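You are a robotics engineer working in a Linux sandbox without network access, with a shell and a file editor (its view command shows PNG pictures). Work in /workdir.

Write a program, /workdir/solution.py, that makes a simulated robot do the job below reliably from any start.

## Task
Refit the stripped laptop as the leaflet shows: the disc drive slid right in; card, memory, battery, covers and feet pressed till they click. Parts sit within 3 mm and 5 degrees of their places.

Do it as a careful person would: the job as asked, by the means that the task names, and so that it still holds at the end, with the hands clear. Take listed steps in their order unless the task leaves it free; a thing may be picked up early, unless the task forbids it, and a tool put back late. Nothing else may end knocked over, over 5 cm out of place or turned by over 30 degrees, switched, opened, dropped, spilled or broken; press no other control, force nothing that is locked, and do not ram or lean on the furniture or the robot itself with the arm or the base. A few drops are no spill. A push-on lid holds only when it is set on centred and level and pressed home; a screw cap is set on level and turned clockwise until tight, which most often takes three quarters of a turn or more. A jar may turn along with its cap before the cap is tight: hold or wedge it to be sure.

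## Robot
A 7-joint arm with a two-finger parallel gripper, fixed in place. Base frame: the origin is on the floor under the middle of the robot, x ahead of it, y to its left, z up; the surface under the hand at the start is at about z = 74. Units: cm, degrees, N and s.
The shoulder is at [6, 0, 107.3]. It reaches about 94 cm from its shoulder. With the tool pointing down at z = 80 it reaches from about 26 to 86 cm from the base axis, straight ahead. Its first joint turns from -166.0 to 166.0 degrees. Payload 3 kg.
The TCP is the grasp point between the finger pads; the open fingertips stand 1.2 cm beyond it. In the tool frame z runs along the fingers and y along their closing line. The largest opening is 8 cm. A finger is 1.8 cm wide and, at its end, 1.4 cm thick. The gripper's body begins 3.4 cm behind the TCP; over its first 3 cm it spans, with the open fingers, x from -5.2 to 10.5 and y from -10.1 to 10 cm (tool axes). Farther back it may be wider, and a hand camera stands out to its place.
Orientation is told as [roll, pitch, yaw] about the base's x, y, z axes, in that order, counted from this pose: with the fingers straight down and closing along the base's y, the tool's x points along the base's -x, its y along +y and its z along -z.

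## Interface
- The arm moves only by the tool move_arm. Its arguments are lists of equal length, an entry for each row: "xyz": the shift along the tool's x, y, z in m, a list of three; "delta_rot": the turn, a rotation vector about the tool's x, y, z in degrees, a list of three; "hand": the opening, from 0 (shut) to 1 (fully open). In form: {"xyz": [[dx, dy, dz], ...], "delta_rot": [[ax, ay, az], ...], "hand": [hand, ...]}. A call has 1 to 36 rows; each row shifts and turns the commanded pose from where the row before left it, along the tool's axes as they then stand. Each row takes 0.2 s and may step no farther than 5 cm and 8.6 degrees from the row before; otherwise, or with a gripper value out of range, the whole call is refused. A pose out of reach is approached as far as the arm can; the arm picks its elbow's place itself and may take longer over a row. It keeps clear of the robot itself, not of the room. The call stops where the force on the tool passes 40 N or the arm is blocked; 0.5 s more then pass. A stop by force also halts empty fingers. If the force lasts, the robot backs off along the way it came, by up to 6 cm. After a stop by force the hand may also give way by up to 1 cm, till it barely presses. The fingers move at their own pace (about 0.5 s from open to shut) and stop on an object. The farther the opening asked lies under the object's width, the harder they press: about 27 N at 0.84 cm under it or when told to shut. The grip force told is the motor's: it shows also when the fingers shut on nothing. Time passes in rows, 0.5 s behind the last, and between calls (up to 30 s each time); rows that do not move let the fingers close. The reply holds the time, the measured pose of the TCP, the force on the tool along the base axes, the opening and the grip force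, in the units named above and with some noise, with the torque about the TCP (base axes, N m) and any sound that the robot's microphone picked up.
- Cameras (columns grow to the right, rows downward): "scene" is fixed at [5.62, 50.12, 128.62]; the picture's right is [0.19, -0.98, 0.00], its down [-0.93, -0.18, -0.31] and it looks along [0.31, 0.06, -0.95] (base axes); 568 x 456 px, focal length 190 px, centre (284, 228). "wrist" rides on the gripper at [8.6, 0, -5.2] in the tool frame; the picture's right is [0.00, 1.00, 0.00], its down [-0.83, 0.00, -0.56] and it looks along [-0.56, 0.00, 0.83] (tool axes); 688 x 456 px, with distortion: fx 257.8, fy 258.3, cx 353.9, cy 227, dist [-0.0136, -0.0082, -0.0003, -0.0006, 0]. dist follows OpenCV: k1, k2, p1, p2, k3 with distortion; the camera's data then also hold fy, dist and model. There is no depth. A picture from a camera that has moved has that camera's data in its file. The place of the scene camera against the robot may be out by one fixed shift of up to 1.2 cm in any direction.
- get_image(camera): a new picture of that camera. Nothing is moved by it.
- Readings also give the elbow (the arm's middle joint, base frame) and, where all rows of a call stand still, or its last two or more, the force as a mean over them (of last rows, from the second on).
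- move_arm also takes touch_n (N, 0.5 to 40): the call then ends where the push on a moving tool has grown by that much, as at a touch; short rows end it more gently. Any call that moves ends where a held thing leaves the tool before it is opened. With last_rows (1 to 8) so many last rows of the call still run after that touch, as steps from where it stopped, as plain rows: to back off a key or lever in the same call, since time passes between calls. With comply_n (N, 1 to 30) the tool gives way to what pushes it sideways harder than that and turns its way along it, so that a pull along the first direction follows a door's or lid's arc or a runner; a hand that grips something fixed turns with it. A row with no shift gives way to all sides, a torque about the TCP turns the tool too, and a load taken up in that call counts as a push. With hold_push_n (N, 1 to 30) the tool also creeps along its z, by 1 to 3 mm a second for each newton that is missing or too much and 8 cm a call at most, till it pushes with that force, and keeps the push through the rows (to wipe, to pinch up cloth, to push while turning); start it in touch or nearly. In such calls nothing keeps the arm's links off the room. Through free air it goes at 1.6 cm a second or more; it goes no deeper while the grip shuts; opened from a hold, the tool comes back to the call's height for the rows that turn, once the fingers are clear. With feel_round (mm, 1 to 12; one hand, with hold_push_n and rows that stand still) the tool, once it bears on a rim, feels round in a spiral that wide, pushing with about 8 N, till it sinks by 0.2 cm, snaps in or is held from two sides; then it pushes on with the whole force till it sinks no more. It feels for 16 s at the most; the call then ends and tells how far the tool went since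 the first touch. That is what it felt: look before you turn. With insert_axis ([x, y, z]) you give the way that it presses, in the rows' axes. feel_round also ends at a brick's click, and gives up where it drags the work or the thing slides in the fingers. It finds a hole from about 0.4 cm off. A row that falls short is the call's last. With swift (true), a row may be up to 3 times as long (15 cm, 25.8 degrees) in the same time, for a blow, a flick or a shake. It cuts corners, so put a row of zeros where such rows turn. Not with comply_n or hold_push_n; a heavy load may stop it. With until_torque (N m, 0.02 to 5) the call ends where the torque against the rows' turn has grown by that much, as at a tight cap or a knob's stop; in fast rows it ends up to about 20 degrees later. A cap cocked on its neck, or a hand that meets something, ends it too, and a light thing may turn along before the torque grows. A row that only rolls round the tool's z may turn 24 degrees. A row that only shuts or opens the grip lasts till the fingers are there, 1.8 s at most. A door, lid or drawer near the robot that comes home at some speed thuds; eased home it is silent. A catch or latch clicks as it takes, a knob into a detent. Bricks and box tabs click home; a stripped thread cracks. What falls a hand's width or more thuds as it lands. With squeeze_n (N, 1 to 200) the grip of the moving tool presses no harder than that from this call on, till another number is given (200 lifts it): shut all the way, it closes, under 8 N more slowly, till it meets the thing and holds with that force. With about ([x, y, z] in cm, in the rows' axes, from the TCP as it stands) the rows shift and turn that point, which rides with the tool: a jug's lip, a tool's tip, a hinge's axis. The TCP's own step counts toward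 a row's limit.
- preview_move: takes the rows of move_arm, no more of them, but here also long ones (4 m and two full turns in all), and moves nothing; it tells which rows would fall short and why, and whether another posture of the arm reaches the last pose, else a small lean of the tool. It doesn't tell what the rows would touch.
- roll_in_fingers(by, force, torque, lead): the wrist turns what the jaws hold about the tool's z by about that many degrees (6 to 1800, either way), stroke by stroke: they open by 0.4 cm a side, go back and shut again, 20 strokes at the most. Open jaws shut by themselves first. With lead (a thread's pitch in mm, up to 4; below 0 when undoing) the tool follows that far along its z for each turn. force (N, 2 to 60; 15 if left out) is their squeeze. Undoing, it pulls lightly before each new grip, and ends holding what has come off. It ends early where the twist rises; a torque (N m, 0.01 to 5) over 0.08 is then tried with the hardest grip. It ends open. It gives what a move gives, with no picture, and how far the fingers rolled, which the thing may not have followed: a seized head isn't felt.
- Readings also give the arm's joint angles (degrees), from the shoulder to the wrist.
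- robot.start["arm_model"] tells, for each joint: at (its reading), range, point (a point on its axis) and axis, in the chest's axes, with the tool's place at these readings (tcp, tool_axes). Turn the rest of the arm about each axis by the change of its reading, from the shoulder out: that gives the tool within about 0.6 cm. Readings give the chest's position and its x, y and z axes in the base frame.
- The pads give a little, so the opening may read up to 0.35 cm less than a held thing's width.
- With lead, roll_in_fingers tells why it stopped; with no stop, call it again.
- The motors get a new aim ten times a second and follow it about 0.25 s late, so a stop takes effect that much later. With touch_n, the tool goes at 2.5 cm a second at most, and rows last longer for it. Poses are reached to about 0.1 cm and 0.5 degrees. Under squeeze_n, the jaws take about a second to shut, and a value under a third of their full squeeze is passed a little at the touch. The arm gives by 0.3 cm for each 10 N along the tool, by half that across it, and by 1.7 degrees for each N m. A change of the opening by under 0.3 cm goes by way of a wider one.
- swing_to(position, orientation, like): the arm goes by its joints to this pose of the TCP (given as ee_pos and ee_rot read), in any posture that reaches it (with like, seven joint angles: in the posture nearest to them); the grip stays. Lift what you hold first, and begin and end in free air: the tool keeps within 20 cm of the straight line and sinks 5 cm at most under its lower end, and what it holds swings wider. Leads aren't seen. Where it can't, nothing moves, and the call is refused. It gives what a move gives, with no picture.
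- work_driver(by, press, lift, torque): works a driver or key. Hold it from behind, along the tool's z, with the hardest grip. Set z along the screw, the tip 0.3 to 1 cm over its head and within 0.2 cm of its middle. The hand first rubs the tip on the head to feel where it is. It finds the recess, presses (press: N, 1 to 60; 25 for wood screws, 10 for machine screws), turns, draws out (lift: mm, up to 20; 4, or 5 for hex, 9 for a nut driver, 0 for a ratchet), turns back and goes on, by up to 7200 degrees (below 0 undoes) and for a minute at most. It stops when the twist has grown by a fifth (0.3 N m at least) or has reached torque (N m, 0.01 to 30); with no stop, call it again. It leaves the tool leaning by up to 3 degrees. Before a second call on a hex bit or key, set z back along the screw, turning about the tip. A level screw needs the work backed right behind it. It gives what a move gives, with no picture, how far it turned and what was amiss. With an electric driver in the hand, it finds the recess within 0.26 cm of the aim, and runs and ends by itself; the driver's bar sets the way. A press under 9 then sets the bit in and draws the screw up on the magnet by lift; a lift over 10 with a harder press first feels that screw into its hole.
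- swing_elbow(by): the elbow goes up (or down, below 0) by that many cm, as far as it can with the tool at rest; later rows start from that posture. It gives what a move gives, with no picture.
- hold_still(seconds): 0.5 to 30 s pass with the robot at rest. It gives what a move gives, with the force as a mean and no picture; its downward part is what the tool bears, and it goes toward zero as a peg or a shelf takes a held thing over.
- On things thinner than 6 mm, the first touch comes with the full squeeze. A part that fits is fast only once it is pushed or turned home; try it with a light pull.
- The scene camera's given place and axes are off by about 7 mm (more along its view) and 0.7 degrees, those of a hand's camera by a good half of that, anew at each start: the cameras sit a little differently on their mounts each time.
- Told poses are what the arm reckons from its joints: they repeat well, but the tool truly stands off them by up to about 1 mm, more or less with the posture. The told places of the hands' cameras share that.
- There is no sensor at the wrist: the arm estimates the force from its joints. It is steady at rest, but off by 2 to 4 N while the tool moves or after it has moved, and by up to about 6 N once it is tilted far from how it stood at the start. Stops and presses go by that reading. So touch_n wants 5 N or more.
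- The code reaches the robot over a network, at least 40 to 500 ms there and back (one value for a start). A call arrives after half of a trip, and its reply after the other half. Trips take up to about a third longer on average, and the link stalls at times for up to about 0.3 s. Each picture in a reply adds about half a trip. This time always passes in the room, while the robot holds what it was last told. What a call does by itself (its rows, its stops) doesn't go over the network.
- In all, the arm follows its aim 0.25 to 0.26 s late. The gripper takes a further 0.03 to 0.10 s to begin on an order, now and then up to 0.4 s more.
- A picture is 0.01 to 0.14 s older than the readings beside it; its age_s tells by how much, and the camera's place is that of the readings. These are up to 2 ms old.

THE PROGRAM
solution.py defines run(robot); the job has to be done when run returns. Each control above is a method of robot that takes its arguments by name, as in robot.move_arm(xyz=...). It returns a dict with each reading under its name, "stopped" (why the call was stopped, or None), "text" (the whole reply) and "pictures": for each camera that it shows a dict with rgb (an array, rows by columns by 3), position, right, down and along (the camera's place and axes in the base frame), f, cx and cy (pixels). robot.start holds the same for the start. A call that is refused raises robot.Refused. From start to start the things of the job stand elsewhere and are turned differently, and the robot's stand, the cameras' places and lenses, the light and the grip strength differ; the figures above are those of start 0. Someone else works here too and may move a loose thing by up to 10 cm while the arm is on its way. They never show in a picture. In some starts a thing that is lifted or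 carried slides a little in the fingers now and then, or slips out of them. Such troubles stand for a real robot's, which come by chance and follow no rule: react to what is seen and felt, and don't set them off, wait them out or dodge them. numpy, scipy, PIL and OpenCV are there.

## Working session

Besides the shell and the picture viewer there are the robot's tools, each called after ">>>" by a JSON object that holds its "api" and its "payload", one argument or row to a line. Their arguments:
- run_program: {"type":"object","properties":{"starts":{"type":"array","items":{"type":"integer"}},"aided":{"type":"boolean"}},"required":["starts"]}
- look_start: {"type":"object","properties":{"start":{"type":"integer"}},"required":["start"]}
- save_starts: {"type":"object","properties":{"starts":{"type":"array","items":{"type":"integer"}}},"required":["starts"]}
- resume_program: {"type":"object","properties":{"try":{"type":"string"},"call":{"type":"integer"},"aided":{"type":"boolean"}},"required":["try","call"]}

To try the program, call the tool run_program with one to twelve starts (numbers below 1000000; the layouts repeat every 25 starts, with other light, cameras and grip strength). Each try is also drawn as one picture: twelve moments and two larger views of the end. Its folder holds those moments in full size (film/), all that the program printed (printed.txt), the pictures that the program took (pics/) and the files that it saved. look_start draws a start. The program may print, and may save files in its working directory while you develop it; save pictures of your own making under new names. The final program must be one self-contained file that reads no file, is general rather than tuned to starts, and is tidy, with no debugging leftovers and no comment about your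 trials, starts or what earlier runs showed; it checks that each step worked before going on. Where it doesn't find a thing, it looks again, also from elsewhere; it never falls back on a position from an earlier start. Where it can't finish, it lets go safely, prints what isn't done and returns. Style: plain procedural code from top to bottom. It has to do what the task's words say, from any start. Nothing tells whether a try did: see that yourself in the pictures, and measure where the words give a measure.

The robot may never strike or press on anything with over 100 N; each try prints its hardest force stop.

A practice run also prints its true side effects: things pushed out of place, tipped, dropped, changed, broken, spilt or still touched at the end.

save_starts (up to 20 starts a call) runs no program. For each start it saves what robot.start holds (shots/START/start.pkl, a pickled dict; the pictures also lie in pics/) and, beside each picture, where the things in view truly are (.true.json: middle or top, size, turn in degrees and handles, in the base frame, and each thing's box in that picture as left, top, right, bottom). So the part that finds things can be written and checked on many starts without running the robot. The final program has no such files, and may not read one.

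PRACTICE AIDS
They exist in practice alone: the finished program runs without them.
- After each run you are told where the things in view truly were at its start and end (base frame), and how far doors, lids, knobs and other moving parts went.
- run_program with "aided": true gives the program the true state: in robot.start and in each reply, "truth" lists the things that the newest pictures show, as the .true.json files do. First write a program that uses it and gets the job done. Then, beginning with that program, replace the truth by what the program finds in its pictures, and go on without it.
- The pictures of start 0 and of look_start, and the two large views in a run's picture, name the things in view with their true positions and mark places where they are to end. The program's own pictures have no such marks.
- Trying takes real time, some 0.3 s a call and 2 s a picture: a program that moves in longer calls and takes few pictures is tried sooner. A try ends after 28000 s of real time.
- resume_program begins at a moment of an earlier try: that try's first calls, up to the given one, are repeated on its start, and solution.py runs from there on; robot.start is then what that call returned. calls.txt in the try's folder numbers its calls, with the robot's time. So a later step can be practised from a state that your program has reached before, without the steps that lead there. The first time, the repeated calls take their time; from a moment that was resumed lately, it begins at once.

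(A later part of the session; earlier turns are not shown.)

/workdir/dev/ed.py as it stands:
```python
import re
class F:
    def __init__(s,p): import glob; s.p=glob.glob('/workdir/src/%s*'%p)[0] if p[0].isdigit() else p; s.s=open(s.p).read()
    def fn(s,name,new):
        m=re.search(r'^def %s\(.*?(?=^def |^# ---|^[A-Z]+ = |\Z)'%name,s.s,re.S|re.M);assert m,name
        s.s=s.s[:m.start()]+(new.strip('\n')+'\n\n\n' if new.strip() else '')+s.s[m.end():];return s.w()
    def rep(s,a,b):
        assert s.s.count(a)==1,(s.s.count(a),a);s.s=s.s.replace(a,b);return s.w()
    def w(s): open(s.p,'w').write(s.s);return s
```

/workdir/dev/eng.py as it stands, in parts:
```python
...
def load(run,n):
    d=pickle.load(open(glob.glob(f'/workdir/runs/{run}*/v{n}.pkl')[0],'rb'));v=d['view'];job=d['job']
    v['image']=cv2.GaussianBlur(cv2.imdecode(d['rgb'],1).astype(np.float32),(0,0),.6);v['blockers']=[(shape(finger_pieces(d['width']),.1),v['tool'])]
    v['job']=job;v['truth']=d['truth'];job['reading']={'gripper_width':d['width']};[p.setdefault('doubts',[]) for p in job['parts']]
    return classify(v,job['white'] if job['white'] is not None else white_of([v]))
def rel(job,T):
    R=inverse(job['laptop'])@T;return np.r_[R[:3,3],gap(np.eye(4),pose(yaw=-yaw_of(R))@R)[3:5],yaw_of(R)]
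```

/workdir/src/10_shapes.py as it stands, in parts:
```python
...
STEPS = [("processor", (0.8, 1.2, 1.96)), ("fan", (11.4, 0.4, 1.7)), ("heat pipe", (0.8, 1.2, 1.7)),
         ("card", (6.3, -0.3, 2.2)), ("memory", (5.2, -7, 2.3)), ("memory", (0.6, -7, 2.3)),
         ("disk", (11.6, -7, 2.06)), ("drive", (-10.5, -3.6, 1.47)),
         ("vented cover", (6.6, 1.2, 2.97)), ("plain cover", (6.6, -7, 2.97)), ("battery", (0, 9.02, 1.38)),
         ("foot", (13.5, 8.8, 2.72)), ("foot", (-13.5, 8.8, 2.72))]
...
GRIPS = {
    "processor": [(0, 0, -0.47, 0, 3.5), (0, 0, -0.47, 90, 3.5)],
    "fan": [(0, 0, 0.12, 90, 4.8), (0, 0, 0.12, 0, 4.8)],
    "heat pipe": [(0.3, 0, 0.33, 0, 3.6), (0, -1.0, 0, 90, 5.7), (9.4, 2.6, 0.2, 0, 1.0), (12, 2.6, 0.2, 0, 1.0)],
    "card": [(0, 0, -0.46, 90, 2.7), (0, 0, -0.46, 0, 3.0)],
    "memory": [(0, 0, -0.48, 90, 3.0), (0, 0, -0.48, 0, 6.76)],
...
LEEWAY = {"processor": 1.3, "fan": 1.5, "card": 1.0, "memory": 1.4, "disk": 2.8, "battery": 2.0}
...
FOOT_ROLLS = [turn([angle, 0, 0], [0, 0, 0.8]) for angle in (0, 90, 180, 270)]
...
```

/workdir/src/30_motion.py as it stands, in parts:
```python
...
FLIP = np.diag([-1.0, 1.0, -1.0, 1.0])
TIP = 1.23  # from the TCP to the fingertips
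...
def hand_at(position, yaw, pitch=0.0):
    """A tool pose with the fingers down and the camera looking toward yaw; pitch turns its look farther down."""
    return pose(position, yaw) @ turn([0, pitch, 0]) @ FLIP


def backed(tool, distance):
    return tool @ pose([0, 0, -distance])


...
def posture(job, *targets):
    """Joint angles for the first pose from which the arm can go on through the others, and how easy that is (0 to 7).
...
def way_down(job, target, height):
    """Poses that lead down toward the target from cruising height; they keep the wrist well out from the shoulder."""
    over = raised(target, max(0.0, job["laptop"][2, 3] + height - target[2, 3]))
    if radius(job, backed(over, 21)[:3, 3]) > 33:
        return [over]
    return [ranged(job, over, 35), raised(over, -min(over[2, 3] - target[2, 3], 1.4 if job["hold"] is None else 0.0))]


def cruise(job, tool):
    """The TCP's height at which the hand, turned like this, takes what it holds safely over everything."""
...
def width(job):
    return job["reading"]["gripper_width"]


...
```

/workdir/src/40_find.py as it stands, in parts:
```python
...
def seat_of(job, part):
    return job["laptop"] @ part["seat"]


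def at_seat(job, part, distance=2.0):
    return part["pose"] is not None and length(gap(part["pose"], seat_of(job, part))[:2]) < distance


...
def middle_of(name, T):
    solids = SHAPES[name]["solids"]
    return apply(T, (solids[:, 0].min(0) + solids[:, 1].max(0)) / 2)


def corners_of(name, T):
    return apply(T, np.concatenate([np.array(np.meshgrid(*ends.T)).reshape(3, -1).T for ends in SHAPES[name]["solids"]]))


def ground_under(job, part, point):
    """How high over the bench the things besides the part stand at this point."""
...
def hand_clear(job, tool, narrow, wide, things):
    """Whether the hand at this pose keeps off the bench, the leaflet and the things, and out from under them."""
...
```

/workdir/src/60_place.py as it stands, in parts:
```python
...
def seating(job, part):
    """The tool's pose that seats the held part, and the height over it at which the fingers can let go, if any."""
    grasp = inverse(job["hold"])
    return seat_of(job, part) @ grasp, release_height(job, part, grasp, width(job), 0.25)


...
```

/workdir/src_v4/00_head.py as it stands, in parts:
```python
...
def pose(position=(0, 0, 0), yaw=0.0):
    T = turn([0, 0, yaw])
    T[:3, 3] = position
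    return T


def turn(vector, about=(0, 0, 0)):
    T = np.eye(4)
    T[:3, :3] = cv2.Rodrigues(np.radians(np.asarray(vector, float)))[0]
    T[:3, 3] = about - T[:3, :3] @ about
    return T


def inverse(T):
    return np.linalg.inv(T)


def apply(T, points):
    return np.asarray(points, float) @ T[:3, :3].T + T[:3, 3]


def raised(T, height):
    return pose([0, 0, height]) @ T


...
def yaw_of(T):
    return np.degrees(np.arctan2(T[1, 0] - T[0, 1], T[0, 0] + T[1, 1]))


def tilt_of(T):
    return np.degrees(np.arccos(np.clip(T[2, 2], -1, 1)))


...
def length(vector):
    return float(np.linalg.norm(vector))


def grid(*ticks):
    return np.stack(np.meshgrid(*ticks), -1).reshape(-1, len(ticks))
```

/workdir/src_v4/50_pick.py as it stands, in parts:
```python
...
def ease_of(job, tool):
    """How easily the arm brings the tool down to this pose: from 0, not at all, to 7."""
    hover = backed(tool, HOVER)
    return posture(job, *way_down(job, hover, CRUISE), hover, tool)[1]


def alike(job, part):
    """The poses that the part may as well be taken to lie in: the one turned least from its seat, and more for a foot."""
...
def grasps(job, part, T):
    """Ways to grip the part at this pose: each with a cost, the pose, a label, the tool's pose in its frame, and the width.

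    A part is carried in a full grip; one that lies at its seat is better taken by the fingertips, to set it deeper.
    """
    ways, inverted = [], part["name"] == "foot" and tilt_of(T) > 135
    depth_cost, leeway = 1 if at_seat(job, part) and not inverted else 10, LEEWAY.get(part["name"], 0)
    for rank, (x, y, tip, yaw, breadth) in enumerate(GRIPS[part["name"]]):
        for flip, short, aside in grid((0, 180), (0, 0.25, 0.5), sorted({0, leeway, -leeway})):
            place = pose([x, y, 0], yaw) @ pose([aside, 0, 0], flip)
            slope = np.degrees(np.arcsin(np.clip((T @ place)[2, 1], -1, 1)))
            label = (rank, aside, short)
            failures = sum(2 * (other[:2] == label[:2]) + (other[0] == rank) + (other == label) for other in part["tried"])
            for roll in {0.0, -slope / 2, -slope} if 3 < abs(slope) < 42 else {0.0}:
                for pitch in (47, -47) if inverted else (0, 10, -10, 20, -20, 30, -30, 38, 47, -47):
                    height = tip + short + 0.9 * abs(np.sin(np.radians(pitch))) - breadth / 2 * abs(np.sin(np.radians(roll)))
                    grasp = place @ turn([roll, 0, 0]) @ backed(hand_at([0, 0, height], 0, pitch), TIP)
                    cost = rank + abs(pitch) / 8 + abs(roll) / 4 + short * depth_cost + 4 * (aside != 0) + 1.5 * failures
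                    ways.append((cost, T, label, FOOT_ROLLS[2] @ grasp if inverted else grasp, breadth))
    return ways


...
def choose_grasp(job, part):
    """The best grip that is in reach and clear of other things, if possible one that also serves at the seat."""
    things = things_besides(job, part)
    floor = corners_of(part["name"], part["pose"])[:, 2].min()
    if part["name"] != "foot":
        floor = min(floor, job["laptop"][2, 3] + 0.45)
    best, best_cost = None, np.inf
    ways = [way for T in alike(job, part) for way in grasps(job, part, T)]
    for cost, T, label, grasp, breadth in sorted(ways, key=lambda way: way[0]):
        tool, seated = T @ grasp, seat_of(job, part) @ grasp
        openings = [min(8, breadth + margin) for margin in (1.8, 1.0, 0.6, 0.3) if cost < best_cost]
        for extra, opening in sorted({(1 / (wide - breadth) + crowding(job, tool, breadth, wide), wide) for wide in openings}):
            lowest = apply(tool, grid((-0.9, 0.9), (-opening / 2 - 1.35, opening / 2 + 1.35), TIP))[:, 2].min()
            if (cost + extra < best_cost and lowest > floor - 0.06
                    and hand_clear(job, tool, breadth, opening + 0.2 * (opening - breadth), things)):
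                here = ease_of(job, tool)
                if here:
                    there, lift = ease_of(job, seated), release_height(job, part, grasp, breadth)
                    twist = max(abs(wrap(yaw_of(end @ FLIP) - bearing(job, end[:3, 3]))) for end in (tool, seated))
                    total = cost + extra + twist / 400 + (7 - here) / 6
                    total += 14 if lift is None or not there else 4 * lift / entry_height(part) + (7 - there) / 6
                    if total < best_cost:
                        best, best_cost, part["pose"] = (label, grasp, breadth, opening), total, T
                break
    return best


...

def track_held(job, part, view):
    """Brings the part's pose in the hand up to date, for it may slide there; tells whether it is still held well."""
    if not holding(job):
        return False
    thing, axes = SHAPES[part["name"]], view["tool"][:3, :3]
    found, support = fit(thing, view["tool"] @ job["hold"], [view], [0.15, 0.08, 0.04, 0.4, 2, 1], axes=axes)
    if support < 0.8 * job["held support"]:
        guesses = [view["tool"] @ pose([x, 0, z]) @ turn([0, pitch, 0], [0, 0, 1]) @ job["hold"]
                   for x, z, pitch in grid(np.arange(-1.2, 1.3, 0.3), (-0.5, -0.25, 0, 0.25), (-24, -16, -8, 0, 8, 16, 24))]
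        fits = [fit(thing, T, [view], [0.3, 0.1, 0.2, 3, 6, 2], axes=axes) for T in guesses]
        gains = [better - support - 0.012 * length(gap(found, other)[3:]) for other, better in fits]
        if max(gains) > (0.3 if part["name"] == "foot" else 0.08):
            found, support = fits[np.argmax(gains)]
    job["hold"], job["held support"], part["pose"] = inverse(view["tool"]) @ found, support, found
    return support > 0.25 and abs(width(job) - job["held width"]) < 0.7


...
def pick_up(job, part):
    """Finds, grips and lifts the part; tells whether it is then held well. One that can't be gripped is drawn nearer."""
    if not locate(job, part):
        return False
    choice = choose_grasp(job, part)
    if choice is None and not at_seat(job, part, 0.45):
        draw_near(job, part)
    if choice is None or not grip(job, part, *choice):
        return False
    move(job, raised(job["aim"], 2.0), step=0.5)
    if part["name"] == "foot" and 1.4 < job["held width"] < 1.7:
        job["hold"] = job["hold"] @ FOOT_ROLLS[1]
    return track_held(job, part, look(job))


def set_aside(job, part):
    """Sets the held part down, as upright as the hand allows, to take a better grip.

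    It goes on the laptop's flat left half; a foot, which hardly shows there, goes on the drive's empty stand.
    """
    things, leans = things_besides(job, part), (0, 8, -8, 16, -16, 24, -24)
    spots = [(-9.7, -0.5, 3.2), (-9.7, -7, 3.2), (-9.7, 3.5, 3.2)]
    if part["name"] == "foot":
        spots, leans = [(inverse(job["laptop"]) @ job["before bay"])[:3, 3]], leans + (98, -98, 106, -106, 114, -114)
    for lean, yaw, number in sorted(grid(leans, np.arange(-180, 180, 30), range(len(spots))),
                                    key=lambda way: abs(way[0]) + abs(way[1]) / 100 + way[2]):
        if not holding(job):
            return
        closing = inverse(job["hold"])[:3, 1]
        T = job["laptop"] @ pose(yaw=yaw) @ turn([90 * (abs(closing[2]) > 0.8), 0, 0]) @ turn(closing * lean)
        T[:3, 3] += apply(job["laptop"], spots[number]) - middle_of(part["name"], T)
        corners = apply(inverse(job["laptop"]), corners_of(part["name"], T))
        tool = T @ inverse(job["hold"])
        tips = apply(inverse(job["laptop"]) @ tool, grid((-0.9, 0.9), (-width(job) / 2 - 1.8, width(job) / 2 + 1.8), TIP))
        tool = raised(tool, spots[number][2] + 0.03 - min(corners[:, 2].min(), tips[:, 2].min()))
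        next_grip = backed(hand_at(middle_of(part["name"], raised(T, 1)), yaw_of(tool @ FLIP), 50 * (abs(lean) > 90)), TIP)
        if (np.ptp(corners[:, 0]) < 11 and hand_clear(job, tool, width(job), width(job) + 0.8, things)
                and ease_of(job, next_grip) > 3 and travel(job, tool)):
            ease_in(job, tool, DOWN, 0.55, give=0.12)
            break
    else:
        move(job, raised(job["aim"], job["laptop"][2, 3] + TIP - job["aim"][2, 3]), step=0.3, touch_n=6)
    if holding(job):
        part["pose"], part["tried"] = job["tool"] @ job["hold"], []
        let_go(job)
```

```bash
cd /workdir && cat > /tmp/e.py <<'E'
exec(open('dev/ed.py').read())
F('50').rep('''    for rank, (x, y, tip, yaw, breadth) in enumerate(GRIPS[part["name"]]):
''','''    pitches = (0, 10, -10, 20, -20, 30, -30, 38, 47, -47) + (68, -68, 90, -90) * (part["name"] == "foot")
    for rank, (x, y, tip, yaw, breadth) in enumerate(GRIPS[part["name"]]):
''')
F('50').rep('''(47, -47) if inverted else (0, 10, -10, 20, -20, 30, -30, 38, 47, -47):''','''(47, -47) if inverted else pitches:''')
F('50').rep('''        next_grip = backed(hand_at(middle_of(part["name"], raised(T, 1)), yaw_of(tool @ FLIP), 50 * (abs(lean) > 90)), TIP)
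        if (np.ptp(corners[:, 0]) < 11 and hand_clear(job, tool, width(job), width(job) + 0.8, things)
                and ease_of(job, next_grip) > 3 and travel(job, tool)):
''','''        toward = yaw_of(tool @ FLIP) + 180 * (lean < -90)
        next_grip = backed(hand_at(middle_of(part["name"], raised(T, 1)), toward, 50 * (abs(lean) > 90)), TIP)
        if (np.ptp(corners[:, 0]) < 11 and hand_clear(job, tool, width(job), width(job) + 0.8, things)
                and hand_clear(job, next_grip, 0, 0, things) and ease_of(job, next_grip) > 3 and travel(job, tool)):
''')
E
python3 /tmp/e.py; cat > dev/fchain.py <<'E'
exec(open('/workdir/dev/eng.py').read())
def travel(job,T,*l): return posture(job,*way_down(job,T,cruise(job,T)),T,*l)[0] is not None
def ease_in(job,T,*a,**k): job['tool']=job['aim']=T
def let_go(job): job['hold']=None
def move(job,*a,**k): job['fell']=True
def settle_(job,part):
    T=part['pose'];m=middle_of('foot',T);k=np.argmax(np.abs(T[2,:3]));a=T[:3,k]*np.sign(T[2,k]);v=np.cross(a,[0,0,1])
    T=turn(v/(length(v)+1e-9)*np.degrees(np.arcsin(min(1,length(v)))),m)@T
    part['pose']=raised(T,job['laptop'][2,3]+1.45-corners_of('foot',T)[:,2].min())
def chain(job,part):
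    s=''
    for _ in range(6):
        part['tried']=[];c=choose_grasp(job,part)
        if c is None: return s+'X'
        job.update({'held':part,'hold':inverse(c[1]),'held width':c[2]-.07,'reading':{'gripper_width':c[2]-.07},'tool':part['pose']@c[1],'aim':part['pose']@c[1],'fell':False})
        goal,lift=seating(job,part)
        if lift is not None and travel(job,goal): job['hold']=None;return s+('.' if lift<.3 else ',')
        set_aside(job,part)
        if job['fell']: return s+'F'
        settle_(job,part);s+='a'
    return s
for run in sys.argv[1:]:
    job=pickle.load(open(glob.glob(f'/workdir/runs/{run}/job12_*.pkl')[0],'rb'));part=job['parts'][12];job['stands']=np.zeros((0,3))
    print(run,'leaflet',rel(job,job['leaflet']))
    lies=(np.eye(4),pose([0,0.8,0.7])@turn([90,0,0]),pose([-0.8,0,1.2])@turn([0,90,0]))
    for x,y in [(6.3,17.2),(6.3,14.8),(0,12.6),(18.5,4),(-18.3,8),(0,25),(0,-13),(6.6,3.5),(-13.5,8.8)]:
        out=[];t0=time.time()
        for lie in lies:
          s=''
          for yaw in (0,45,90,200,290):
            g=ground_under(job,part,apply(job['laptop'],[x,y,0]));part['pose']=job['laptop']@pose([x,y,g if g>.5 else 0],yaw)@lie;part['placed']=True
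            s+='%-5s'%chain(job,part)
          out.append(s)
        print('%5.1f %5.1f'%(x,y),' |'.join(out),'%.1fs'%((time.time()-t0)/15),flush=True)
    for k in(11,12):
        part['seat']=pose(STEPS[k][1]);job['parts'][11]['seat']=pose(STEPS[23-k][1]);part['pose']=seat_of(job,part)@FOOT_ROLLS[2];print('inverted',chain(job,part))
E
(timeout 560 python3 dev/fchain.py 040_start236 > /tmp/c2.txt &  timeout 560 python3 dev/fchain.py 040_start230; wait; cat /tmp/c2.txt)
```

```text
040_start230 leaflet [-1.28 29.91  0.01 63.03 -0.01 -6.33]
  6.3  17.2 .    .    .    .    .     |a.   a.   a.   a,   a.    |.    .    a.   a.   a,    1.1s
  6.3  14.8 .    .    .    .    .     |a.   a.   a.   ,    a.    |.    .    .    a.   a,    1.1s
  0.0  12.6 .    .    .    X    X     |X    X    X    ,    X     |X    X    .    X    X     1.2s
 18.5   4.0 .    .    .    .    .     |X    ,    ,    X    X     |.    .    X    X    X     0.6s
-18.3   8.0 .    .    .    .    .     |X    X    a.   X    ,     |a.   X    X    .    X     0.9s
  0.0  25.0 .    .    .    .    .     |,    ,    X    X    X     |X    X    a.   X    .     0.5s
  0.0 -13.0 .    .    .    X    .     |a,   X    X    X    X     |X    X    a.   X    .     1.2s
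  6.6   3.5 .    .    .    .    .     |a.   X    X    ,    X     |.    .    .    .    .     0.6s
-13.5   8.8 .    .    .    .    .     |,    ,    ,    ,    ,     |.    .    .    .    .     1.0s
inverted a,
inverted a.
040_start236 leaflet [ 8.07 28.45  0.07 63.03  0.02 -2.61]
  6.3  17.2 .    .    .    .    .     |a.   a.   a.   a,   a.    |.    .    a.   a.   a,    1.1s
  6.3  14.8 .    .    .    .    .     |a.   a.   a.   ,    a.    |.    .    .    a.   a,    0.9s
  0.0  12.6 .    .    .    X    X     |X    X    X    ,    X     |X    X    .    X    X     1.2s
 18.5   4.0 .    .    .    .    .     |X    ,    ,    X    X     |.    .    X    X    X     0.6s
-18.3   8.0 .    .    .    .    .     |X    X    a.   X    ,     |a.   X    X    .    X     0.8s
  0.0  25.0 .    .    .    .    .     |,    X    X    X    X     |X    X    a.   X    .     0.4s
  0.0 -13.0 .    .    .    X    X     |X    X    X    X    X     |X    X    X    X    X     1.7s
  6.6   3.5 .    .    .    .    .     |a.   X    X    ,    X     |.    .    .    a.   .     0.7s
-13.5   8.8 .    .    .    .    .     |,    ,    ,    ,    ,     |.    .    .    .    .     0.9s
inverted a,
inverted a.
```

```bash
cd /workdir && cat > /tmp/e.py <<'E'
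exec(open('dev/ed.py').read())
F('50').fn('grasps','''def grasps(job, part, T, quarter):
    """Ways to grip the part at this pose: each with a cost, the pose, a label, the tool's pose in its frame, and the width.

    A part is carried in a full grip; one that lies at its seat is better taken by the fingertips, to set it deeper.
    A foot can also be taken by an end, or from a side that lies so many quarter turns from its top.
    """
    ways, leeway = [], LEEWAY.get(part["name"], 0)
    depth_cost = 1 if at_seat(job, part) and not quarter else 10
    pitches = (0, 10, -10, 20, -20, 30, -30, 38, 47, -47) + (68, -68, 90, -90) * (part["name"] == "foot")
    for rank, (x, y, tip, yaw, breadth) in enumerate(GRIPS[part["name"]]):
        for flip, short, aside in grid((0, 180), (0, 0.25, 0.5), sorted({0, leeway, -leeway})):
            place = FOOT_ROLLS[quarter] @ pose([x, y, 0], yaw) @ pose([aside, 0, 0], flip)
            slope = np.degrees(np.arcsin(np.clip((T @ place)[2, 1], -1, 1)))
            label = (rank, aside, short)
            failures = sum(2 * (other[:2] == label[:2]) + (other[0] == rank) + (other == label) for other in part["tried"])
            cost = rank + short * depth_cost + 4 * (aside != 0) + 1.5 * failures + 3 * (quarter % 2)
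            for pitch, roll in grid(pitches, (0.0, -slope / 2, -slope) if 3 < abs(slope) < 42 else 0.0):
                height = tip + short + 0.9 * abs(np.sin(np.radians(pitch))) - breadth / 2 * abs(np.sin(np.radians(roll)))
                grasp = place @ turn([roll, 0, 0]) @ backed(hand_at([0, 0, height], 0, pitch), TIP)
                lean = tilt_of(grasp @ FLIP) + abs(pitch) / 5 if quarter else abs(pitch)
                if tilt_of(T @ grasp @ FLIP) < 65:
                    ways.append((cost + lean / 8 + abs(roll) / 4, T, label, grasp, breadth + 0.2 * abs(place[2, 1])))
    return ways
''')
F('50').rep('''    ways = [way for T in alike(job, part) for way in grasps(job, part, T)]
''','''    quarters = range(4 if part["name"] == "foot" and tilt_of(part["pose"]) > 45 else 1)
    ways = [way for T in alike(job, part) for quarter in quarters for way in grasps(job, part, T, quarter)]
''')
F('50').rep('''    if part["name"] == "foot" and 1.4 < job["held width"] < 1.7:
''','''    if part["name"] == "foot" and job["held width"] < 1.7 and (job["held width"] > 1.4) != sideways(job):
''')
F('50').rep('''def track_held(''','''def sideways(job):
    """Whether the fingers hold the part by its top and its underside."""
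    return abs(job["hold"][1, 2]) > 0.69


def track_held(''')
F('50').rep('''        closing = inverse(job["hold"])[:3, 1]
        T = job["laptop"] @ pose(yaw=yaw) @ turn([90 * (abs(closing[2]) > 0.8), 0, 0]) @ turn(closing * lean)
''','''        T = job["laptop"] @ pose(yaw=yaw) @ turn([90 * sideways(job), 0, 0]) @ turn(job["hold"][1, :3] * lean)
''')
F('50').rep('''114, -114)''','''114, -114, 180)''')
E
python3 /tmp/e.py; sed -i "s/        return s+('.' if/XX/" dev/fchain.py
(timeout 570 python3 dev/fchain.py 040_start236 > /tmp/c2.txt &  timeout 570 python3 dev/fchain.py 040_start230; wait; cat /tmp/c2.txt)
```

```text
040_start230 leaflet [-1.28 29.91  0.01 63.03 -0.01 -6.33]
  6.3  17.2 .    .    .    .    .     |a.   a.   a.   a,   a.    |.    .    a.   a.   a,    9.5s
  6.3  14.8 .    .    .    .    .     |a.   a.   a.   ,    a.    |.    .    .    a.   a,    8.9s
  0.0  12.6 .    .    .    X    X     |a.   a,   a.   ,    X     |a.   X    .    a,   a,    4.3s
 18.5   4.0 .    .    .    .    .     |a.   ,    ,    a,   a,    |.    .    a,   a,   a,    4.3s
-18.3   8.0 .    .    .    .    .     |a,   a,   a.   a.   ,     |a.   a.   a,   .    a,    6.1s
  0.0  25.0 .    .    .    .    .     |,    ,    a.   a,   a,    |a.   a,   a.   a.   .     2.7s
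040_start236 leaflet [ 8.07 28.45  0.07 63.03  0.02 -2.61]
  6.3  17.2 .    .    .    .    .     |a.   a.   a.   a,   a.    |.    .    a.   a.   a,    8.5s
  6.3  14.8 .    .    .    .    .     |a.   a.   a.   ,    a.    |.    .    .    a.   a,    8.4s
  0.0  12.6 .    .    .    X    X     |a.   a,   a.   ,    X     |a.   X    .    a.   a,    4.0s
 18.5   4.0 .    .    .    .    .     |a.   ,    ,    a,   a,    |.    .    a,   a,   a,    4.0s
-18.3   8.0 .    .    .    .    .     |a,   a,   a.   a.   ,     |a.   a.   a,   .    a,    6.0s
  0.0  25.0 .    .    .    .    .     |,    a.   a.   a,   a,    |a,   a,   a.   a.   .     2.6s
```

```bash
cd /workdir && ls && ls src dev && wc -l src/*.py && cat src/50_pick.py
```

```text
__pycache__
dev
pics
runs
shots
solution.py
solution_v4.py
src
src_v1
src_v2
src_v3
src_v4
start0
dev:
ba.py
ba2.py
cg.py
cov.py
cv.py
dbg.py
e1.py
e10.py
e2.py
e3.py
e4.py
e5.py
e6.py
e7.py
e8.py
e9.py
ed.py
eng.py
f1.py
f2.py
fchain.py
fcov.py
fp.py
ft.py
ins.py
k1.py
lg.sh
lib0.py
lp.py
matches.pkl
mk.sh
mkd.sh
mont.py
mv.py
mvcov.py
og.py
ov.py
poses21.pkl
probe_bat.py
probe_drive.py
probe_far.py
pt.py
rows.pkl
sh.py
sh.sh
sh2.sh
sheet.py
sur.py
sv.py
t1.py
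tab.py
tab2.py
tl.py
top.py
tr.py
ver.py
views21.pkl
vis0.py
xlib.py

src:
00_head.py
10_shapes.py
20_vision.py
25_colour.py
30_motion.py
40_find.py
50_pick.py
60_place.py
70_drive.py
90_run.py
   70 src/00_head.py
  231 src/10_shapes.py
   96 src/20_vision.py
  175 src/25_colour.py
  311 src/30_motion.py
  306 src/40_find.py
  240 src/50_pick.py
  131 src/60_place.py
   90 src/70_drive.py
   16 src/90_run.py
 1666 total
# ---------------------------------------------------------------- picking up

def ease_of(job, tool):
    """How easily the arm brings the tool down to this pose: from 0, not at all, to 7."""
    hover = backed(tool, HOVER)
    return posture(job, *way_down(job, hover, CRUISE), hover, tool)[1]


def alike(job, part):
    """The poses that the part may as well be taken to lie in: the one turned least from its seat, and more for a foot."""
    off = wrap(yaw_of(part["pose"]) - yaw_of(job["laptop"]))
    poses = [part["pose"] @ pose(yaw=wrap(off, TURNS.get(part["name"], 360)) - off)]
    if part["name"] == "foot":
        poses.append(poses[0] @ pose(yaw=180))
        if 45 < tilt_of(part["pose"]) < 135 and not part["placed"]:
            poses += [T @ FOOT_ROLLS[2] for T in poses]
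    return poses


def entry_height(part):
    """A height over the seat at which the part is clear of the seat's walls."""
    return 2.1 if part["name"] == "battery" else 1.0 if part["name"] == "disk" else 0.8


def room_to_open(job, part, tool, breadth, margin):
    """Whether fingers that hold the part at this pose can open by the margin, with room to spare from other parts."""
    return (hand_clear(job, raised(tool, -0.02), breadth, breadth + margin, [(SHAPES["laptop"], job["laptop"])])
            and hand_clear(job, raised(tool, -0.08), breadth - 0.3, breadth + margin + 0.6, parts_besides(job, part)))


def release_height(job, part, grasp, breadth, margin=0.3):
    """How far over its seat the fingers have room to let go of the part; None if they can't bring it near enough."""
    for lift in np.arange(0, 1.3, 0.04):
        if room_to_open(job, part, raised(seat_of(job, part) @ grasp, lift), breadth, margin):
            return lift
    return None


def grasps(job, part, T, quarter):
    """Ways to grip the part at this pose: each with a cost, the pose, a label, the tool's pose in its frame, and the width.

    A part is carried in a full grip; one that lies at its seat is better taken by the fingertips, to set it deeper.
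    A foot can also be taken by an end, or from a side that lies so many quarter turns from its top.
    """
    ways, leeway = [], LEEWAY.get(part["name"], 0)
    depth_cost = 1 if at_seat(job, part) and not quarter else 10
    pitches = (0, 10, -10, 20, -20, 30, -30, 38, 47, -47) + (68, -68, 90, -90) * (part["name"] == "foot")
    for rank, (x, y, tip, yaw, breadth) in enumerate(GRIPS[part["name"]]):
        for flip, short, aside in grid((0, 180), (0, 0.25, 0.5), sorted({0, leeway, -leeway})):
            place = FOOT_ROLLS[quarter] @ pose([x, y, 0], yaw) @ pose([aside, 0, 0], flip)
            slope = np.degrees(np.arcsin(np.clip((T @ place)[2, 1], -1, 1)))
            label = (rank, aside, short)
            failures = sum(2 * (other[:2] == label[:2]) + (other[0] == rank) + (other == label) for other in part["tried"])
            cost = rank + short * depth_cost + 4 * (aside != 0) + 1.5 * failures + 3 * (quarter % 2)
            for pitch, roll in grid(pitches, (0.0, -slope / 2, -slope) if 3 < abs(slope) < 42 else 0.0):
                height = tip + short + 0.9 * abs(np.sin(np.radians(pitch))) - breadth / 2 * abs(np.sin(np.radians(roll)))
                grasp = place @ turn([roll, 0, 0]) @ backed(hand_at([0, 0, height], 0, pitch), TIP)
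                lean = tilt_of(grasp @ FLIP) + abs(pitch) / 5 if quarter else abs(pitch)
                if tilt_of(T @ grasp @ FLIP) < 65:
                    ways.append((cost + lean / 8 + abs(roll) / 4, T, label, grasp, breadth + 0.2 * abs(place[2, 1])))
    return ways


def crowding(job, tool, narrow, wide):
    """A cost for the edges of stands that the fingers would come down on."""
    x, y, z = apply(inverse(tool), job["stands"]).T
    return min(16, np.sum((np.abs(x) < 0.95) & (np.abs(y) > narrow / 2 + 0.1) & (np.abs(y) < wide / 2 + 1.5) & (z < TIP - 0.1)))


def choose_grasp(job, part):
    """The best grip that is in reach and clear of other things, if possible one that also serves at the seat."""
    things = things_besides(job, part)
    floor = corners_of(part["name"], part["pose"])[:, 2].min()
    if part["name"] != "foot":
        floor = min(floor, job["laptop"][2, 3] + 0.45)
    best, best_cost = None, np.inf
    quarters = range(4 if part["name"] == "foot" and tilt_of(part["pose"]) > 45 else 1)
    ways = [way for T in alike(job, part) for quarter in quarters for way in grasps(job, part, T, quarter)]
    for cost, T, label, grasp, breadth in sorted(ways, key=lambda way: way[0]):
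        tool, seated = T @ grasp, seat_of(job, part) @ grasp
        openings = [min(8, breadth + margin) for margin in (1.8, 1.0, 0.6, 0.3) if cost < best_cost]
        for extra, opening in sorted({(1 / (wide - breadth) + crowding(job, tool, breadth, wide), wide) for wide in openings}):
            lowest = apply(tool, grid((-0.9, 0.9), (-opening / 2 - 1.35, opening / 2 + 1.35), TIP))[:, 2].min()
            if (cost + extra < best_cost and lowest > floor - 0.06
                    and hand_clear(job, tool, breadth, opening + 0.2 * (opening - breadth), things)):
                here = ease_of(job, tool)
                if here:
                    there, lift = ease_of(job, seated), release_height(job, part, grasp, breadth)
                    twist = max(abs(wrap(yaw_of(end @ FLIP) - bearing(job, end[:3, 3]))) for end in (tool, seated))
                    total = cost + extra + twist / 400 + (7 - here) / 6
                    total += 14 if lift is None or not there else 4 * lift / entry_height(part) + (7 - there) / 6
                    if total < best_cost:
                        best, best_cost, part["pose"] = (label, grasp, breadth, opening), total, T
                break
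    return best


def refit(job, part, T, views, slack):
    return fit(SHAPES[part["name"]], T, views, slack, things_besides(job, part))


def grip(job, part, label, grasp, breadth, opening):
    """Goes down to the part, checking that it is still there, and shuts the fingers; tells whether they hold it."""
    hover = backed(part["pose"] @ grasp, HOVER)
    part["tried"].append(label)
    if not travel(job, hover, part["pose"] @ grasp) or not move(job, hover, step=1.0, opening=opening, rest=1):
        return False
    views, slack = [look(job)], [0.1, 0.1, 0.01, 0.1, 0.1, 0.7]
    found, support = refit(job, part, part["pose"], views, slack)
    if part["name"] == "foot":
        support = max(support, refit(job, part, found @ FOOT_ROLLS[1], views, slack)[1])
    if support < 0.35 - doubt(part, found):
        part["tried"].pop()
        part["doubts"].append((middle_of(part["name"], found), 0.08))
        return False
    part["pose"], target, spare = found, found @ grasp, 0.5 - label[2]
    among_stands = min(2.2, job["laptop"][2, 3] + 1.7 + TIP - target[2, 3])
    if ease_in(job, target, target[:3, 2], max(0.55 + spare / 2, among_stands), give=0.15) < 0.33 + spare / 2:
        if (job["aim"] - job["tool"])[:3, 3] @ target[:3, 2] > 0.06:
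            move(job, backed(job["tool"], 0.03))
        hold = inverse(job["tool"]) @ found
        hold[1, 3] = inverse(grasp)[1, 3]
        if not move(job, rest=3, opening=0):
            move(job, backed(job["tool"], -0.1), rest=3)
        if 0.75 * breadth - 0.2 < width(job) < breadth + 0.2:
            job.update({"held": part, "hold": hold, "held width": width(job), "held support": 0.5})
            part["tried"].pop()
            return True
        if width(job) < 0.2 and len(part["tried"]) > 1:
            part["doubts"].append((middle_of(part["name"], found), 0.15))
            part["pose"] = None
        move(job, rest=2, opening=opening)
    move(job, backed(job["tool"], 2.5), step=0.6)
    return False


def holding(job):
    """Whether the part is still in the fingers; if it has slipped out, its place is no longer known."""
    if job["hold"] is not None and width(job) < min(0.2, job["held width"] / 2):
        job["hold"] = job["held"]["pose"] = None
    return job["hold"] is not None


def sideways(job):
    """Whether the fingers hold the part by its top and its underside."""
    return abs(job["hold"][1, 2]) > 0.69


def track_held(job, part, view):
    """Brings the part's pose in the hand up to date, for it may slide there; tells whether it is still held well."""
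    if not holding(job):
        return False
    thing, axes = SHAPES[part["name"]], view["tool"][:3, :3]
    found, support = fit(thing, view["tool"] @ job["hold"], [view], [0.15, 0.08, 0.04, 0.4, 2, 1], axes=axes)
    if support < 0.8 * job["held support"]:
        guesses = [view["tool"] @ pose([x, 0, z]) @ turn([0, pitch, 0], [0, 0, 1]) @ job["hold"]
                   for x, z, pitch in grid(np.arange(-1.2, 1.3, 0.3), (-0.5, -0.25, 0, 0.25), (-24, -16, -8, 0, 8, 16, 24))]
        fits = [fit(thing, T, [view], [0.3, 0.1, 0.2, 3, 6, 2], axes=axes) for T in guesses]
        gains = [better - support - 0.012 * length(gap(found, other)[3:]) for other, better in fits]
        if max(gains) > (0.3 if part["name"] == "foot" else 0.08):
            found, support = fits[np.argmax(gains)]
    job["hold"], job["held support"], part["pose"] = inverse(view["tool"]) @ found, support, found
    return support > 0.25 and abs(width(job) - job["held width"]) < 0.7


def let_go(job):
    """Eases off, opens the fingers a little and draws them off the part."""
    if job["aim"][2, 3] < job["tool"][2, 3] - 0.15:
        move(job, raised(job["aim"], job["tool"][2, 3] - job["aim"][2, 3] - 0.08), step=0.3)
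    move(job, rest=2, opening=width(job) + 0.52)
    move(job, backed(job["aim"], 2.2), step=0.4)
    job["hold"] = None


def draw_near(job, part, distance=4.5):
    """Draws a part toward the robot, but not toward the bench's edge, with the shut fingertips on its top."""
    solids, things = SHAPES[part["name"]]["solids"], things_besides(job, part)
    tops = [[*(low + high)[:2] / 2, high[2]] for low, high in solids if high[2] > solids[:, 1, 2].max() - 0.1]
    top = min(apply(part["pose"], tops), key=lambda point: length(point - middle_of(part["name"], part["pose"])))
    toward, inward = bearing(job, top), job["laptop"][:3, 1]
    shift = -distance * pose(yaw=toward)[:3, 0]
    pull = pose(shift - inward * min(0, shift @ inward + max(0, apply(inverse(job["laptop"]), top)[1] + 6)))
    for side, pitch in grid(range(0, 360, 30), (3, 20, 40, 55)):
        tool = hand_at(top, toward + side, pitch) @ pose([0.8, 0, -TIP])
        if all(hand_clear(job, T, 0, 0, things) for T in (tool, pull @ tool)) and travel(job, tool, pull @ tool):
            move(job, rest=2, opening=0)
            ease_in(job, tool, DOWN, 0.5, -0.4, give=0.2)
            move(job, pull @ job["aim"], step=0.4, touch_n=15)
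            part["pose"] = pose((job["tool"] - tool)[:3, 3] * [1, 1, 0]) @ part["pose"]
            move(job, raised(job["tool"], 2), step=0.5)
            return


def pick_up(job, part):
    """Finds, grips and lifts the part; tells whether it is then held well. One that can't be gripped is drawn nearer."""
    if not locate(job, part):
        return False
    choice = choose_grasp(job, part)
    if choice is None and not at_seat(job, part, 0.45):
        draw_near(job, part)
    if choice is None or not grip(job, part, *choice):
        return False
    move(job, raised(job["aim"], 2.0), step=0.5)
    if part["name"] == "foot" and job["held width"] < 1.7 and (job["held width"] > 1.4) != sideways(job):
        job["hold"] = job["hold"] @ FOOT_ROLLS[1]
    return track_held(job, part, look(job))


def set_aside(job, part):
    """Sets the held part down, as upright as the hand allows, to take a better grip.

    It goes on the laptop's flat left half; a foot, which hardly shows there, goes on the drive's empty stand.
    """
    things, leans = things_besides(job, part), (0, 8, -8, 16, -16, 24, -24)
    spots = [(-9.7, -0.5, 3.2), (-9.7, -7, 3.2), (-9.7, 3.5, 3.2)]
    if part["name"] == "foot":
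        spots, leans = [(inverse(job["laptop"]) @ job["before bay"])[:3, 3]], leans + (98, -98, 106, -106, 114, -114, 180)
    for lean, yaw, number in sorted(grid(leans, np.arange(-180, 180, 30), range(len(spots))),
                                    key=lambda way: abs(way[0]) + abs(way[1]) / 100 + way[2]):
        if not holding(job):
            return
        T = job["laptop"] @ pose(yaw=yaw) @ turn([90 * sideways(job), 0, 0]) @ turn(job["hold"][1, :3] * lean)
        T[:3, 3] += apply(job["laptop"], spots[number]) - middle_of(part["name"], T)
        corners = apply(inverse(job["laptop"]), corners_of(part["name"], T))
        tool = T @ inverse(job["hold"])
        tips = apply(inverse(job["laptop"]) @ tool, grid((-0.9, 0.9), (-width(job) / 2 - 1.8, width(job) / 2 + 1.8), TIP))
        tool = raised(tool, spots[number][2] + 0.03 - min(corners[:, 2].min(), tips[:, 2].min()))
        toward = yaw_of(tool @ FLIP) + 180 * (lean < -90)
        next_grip = backed(hand_at(middle_of(part["name"], raised(T, 1)), toward, 50 * (abs(lean) > 90)), TIP)
        if (np.ptp(corners[:, 0]) < 11 and hand_clear(job, tool, width(job), width(job) + 0.8, things)
                and hand_clear(job, next_grip, 0, 0, things) and ease_of(job, next_grip) > 3 and travel(job, tool)):
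            ease_in(job, tool, DOWN, 0.55, give=0.12)
            break
    else:
        move(job, raised(job["aim"], job["laptop"][2, 3] + TIP - job["aim"][2, 3]), step=0.3, touch_n=6)
    if holding(job):
        part["pose"], part["tried"] = job["tool"] @ job["hold"], []
        let_go(job)
```

```bash
cd /workdir && cat dev/fchain.py dev/mk.sh dev/mkd.sh dev/ver.py; cat src/90_run.py
```

```text
exec(open('/workdir/dev/eng.py').read())
def travel(job,T,*l): return posture(job,*way_down(job,T,cruise(job,T)),T,*l)[0] is not None
def ease_in(job,T,*a,**k): job['tool']=job['aim']=T
def let_go(job): job['hold']=None
def move(job,*a,**k): job['fell']=True
def settle_(job,part):
    T=part['pose'];m=middle_of('foot',T);k=np.argmax(np.abs(T[2,:3]));a=T[:3,k]*np.sign(T[2,k]);v=np.cross(a,[0,0,1])
    T=turn(v/(length(v)+1e-9)*np.degrees(np.arcsin(min(1,length(v)))),m)@T
    part['pose']=raised(T,job['laptop'][2,3]+1.45-corners_of('foot',T)[:,2].min())
def chain(job,part):
    s=''
    for _ in range(6):
        part['tried']=[];c=choose_grasp(job,part)
        if c is None: return s+'X'
        job.update({'held':part,'hold':inverse(c[1]),'held width':c[2]-.07,'reading':{'gripper_width':c[2]-.07},'tool':part['pose']@c[1],'aim':part['pose']@c[1],'fell':False})
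        goal,lift=seating(job,part)
        if lift is not None and travel(job,goal): job['hold']=None;return s+('.' if lift<.3 else ',')
        set_aside(job,part)
        if job['fell']: return s+'F'
        settle_(job,part);s+='a'
    return s
for run in sys.argv[1:]:
    job=pickle.load(open(glob.glob(f'/workdir/runs/{run}/job12_*.pkl')[0],'rb'));part=job['parts'][12];job['stands']=np.zeros((0,3))
    print(run,'leaflet',rel(job,job['leaflet']))
    lies=(np.eye(4),pose([0,0.8,0.7])@turn([90,0,0]),pose([-0.8,0,1.2])@turn([0,90,0]))
    for x,y in [(6.3,17.2),(6.3,14.8),(0,12.6),(18.5,4),(-18.3,8),(0,25),(0,-13),(6.6,3.5),(-13.5,8.8)]:
        out=[];t0=time.time()
        for lie in lies:
          s=''
          for yaw in (0,45,90,200,290):
            g=ground_under(job,part,apply(job['laptop'],[x,y,0]));part['pose']=job['laptop']@pose([x,y,g if g>.5 else 0],yaw)@lie;part['placed']=True
            s+='%-5s'%chain(job,part)
          out.append(s)
        print('%5.1f %5.1f'%(x,y),' |'.join(out),'%.1fs'%((time.time()-t0)/15),flush=True)
    for k in(11,12):
        part['seat']=pose(STEPS[k][1]);job['parts'][11]['seat']=pose(STEPS[23-k][1]);part['pose']=seat_of(job,part)@FOOT_ROLLS[2];print('inverted',chain(job,part))
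#!/bin/bash
cd /workdir; cat src/*.py "$@" > solution.py; python3 -m py_compile solution.py; date
#!/bin/bash
cd /workdir; cat src/*.py dev/dbg.py > solution.py; echo "$1" >> solution.py; python3 -m py_compile solution.py; date
exec(open('/workdir/dev/eng.py').read())
import json
def check(run,END):
  tiles=[];print('start  worst xy / z of drive, battery, covers, feet (true end positions)')
  for st,(L,yaw,P) in END.items():
    T=pose([*L,74],yaw)
    want=np.array([(-10.5,-3.6,2.15),(0,9.02,2.33),(6.6,1.2,3.5),(6.6,-7,3.5),(13.5,8.8,3.5),(-13.5,8.8,3.5)])
    best=None
    for dy in np.arange(-.5,.51,.1):
        Q=apply(inverse(T@pose(yaw=dy)),P);e=np.array([q-want[np.argmin(np.linalg.norm(want-q,axis=1))] for q in Q])
        if best is None or (e**2).sum()<(best**2).sum(): best=e
    print(st,np.linalg.norm(best,axis=1))
    fs=sorted(glob.glob(f'/workdir/runs/{run}_start{st}/pics/*_wrist.json'),key=lambda f:int(os.path.basename(f).split('_')[0]))
    V=[]
    for f in fs:
        c=json.load(open(f));p,a=np.array(c['position']),np.array(c['along']);V.append((f,c,apply(inverse(T),p+a*(76.5-p[2])/a[2]),p[2]-74))
    k=[i for i,v in enumerate(V) if length(v[2][:2]-[-18,-3.6])<6 and int(os.path.basename(v[0]).split('_')[0])>280][0]
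    j=[i for i in range(k) if length(V[i][2][:2]-[11.6,-7])<5][-1]
    x,y=np.meshgrid(np.arange(-4,17,.05),np.arange(6,-12,-.05));pts=apply(T,np.stack([x,y,0*x+2.6],-1))
    f,c,_,_=V[j-1];v=make_view(dict(c,rgb=cv2.imread(f[:-4]+'png')[...,::-1]))
    f,c,_,_=V[j];w=make_view(dict(c,rgb=cv2.imread(f[:-4]+'png')[...,::-1]))
    ok=in_sight(v,pts.reshape(-1,3),[]).reshape(x.shape)[...,None]
    im=np.where(ok,sample(v['image'],project(v,pts)),sample(w['image'],project(w,pts)))
    tiles.append(label((255*(im/255)**.7).astype(np.uint8),st))
  return tiles
# ---------------------------------------------------------------- the job

def run(robot):
    job = begin(robot)
    if not find_laptop(job):
        print("Not done: the laptop wasn't found.")
        return
    find_parts(job)
    for _ in range(2 * len(STEPS)):
        part = next((part for part in job["parts"] if not part["fitted"]), None)
        if part is None or not (fit_drive(job, part) if part["name"] == "drive" else fit_part(job, part)):
            break
        part["fitted"] = True
    look_at(job, apply(job["laptop"], [0, 5, 0]), 0, 18, 10)
    missing = [part["name"] for part in job["parts"] if not part["fitted"]]
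    print("Not fitted: " + ", ".join(missing) + "." if missing else "All parts are fitted.")
```

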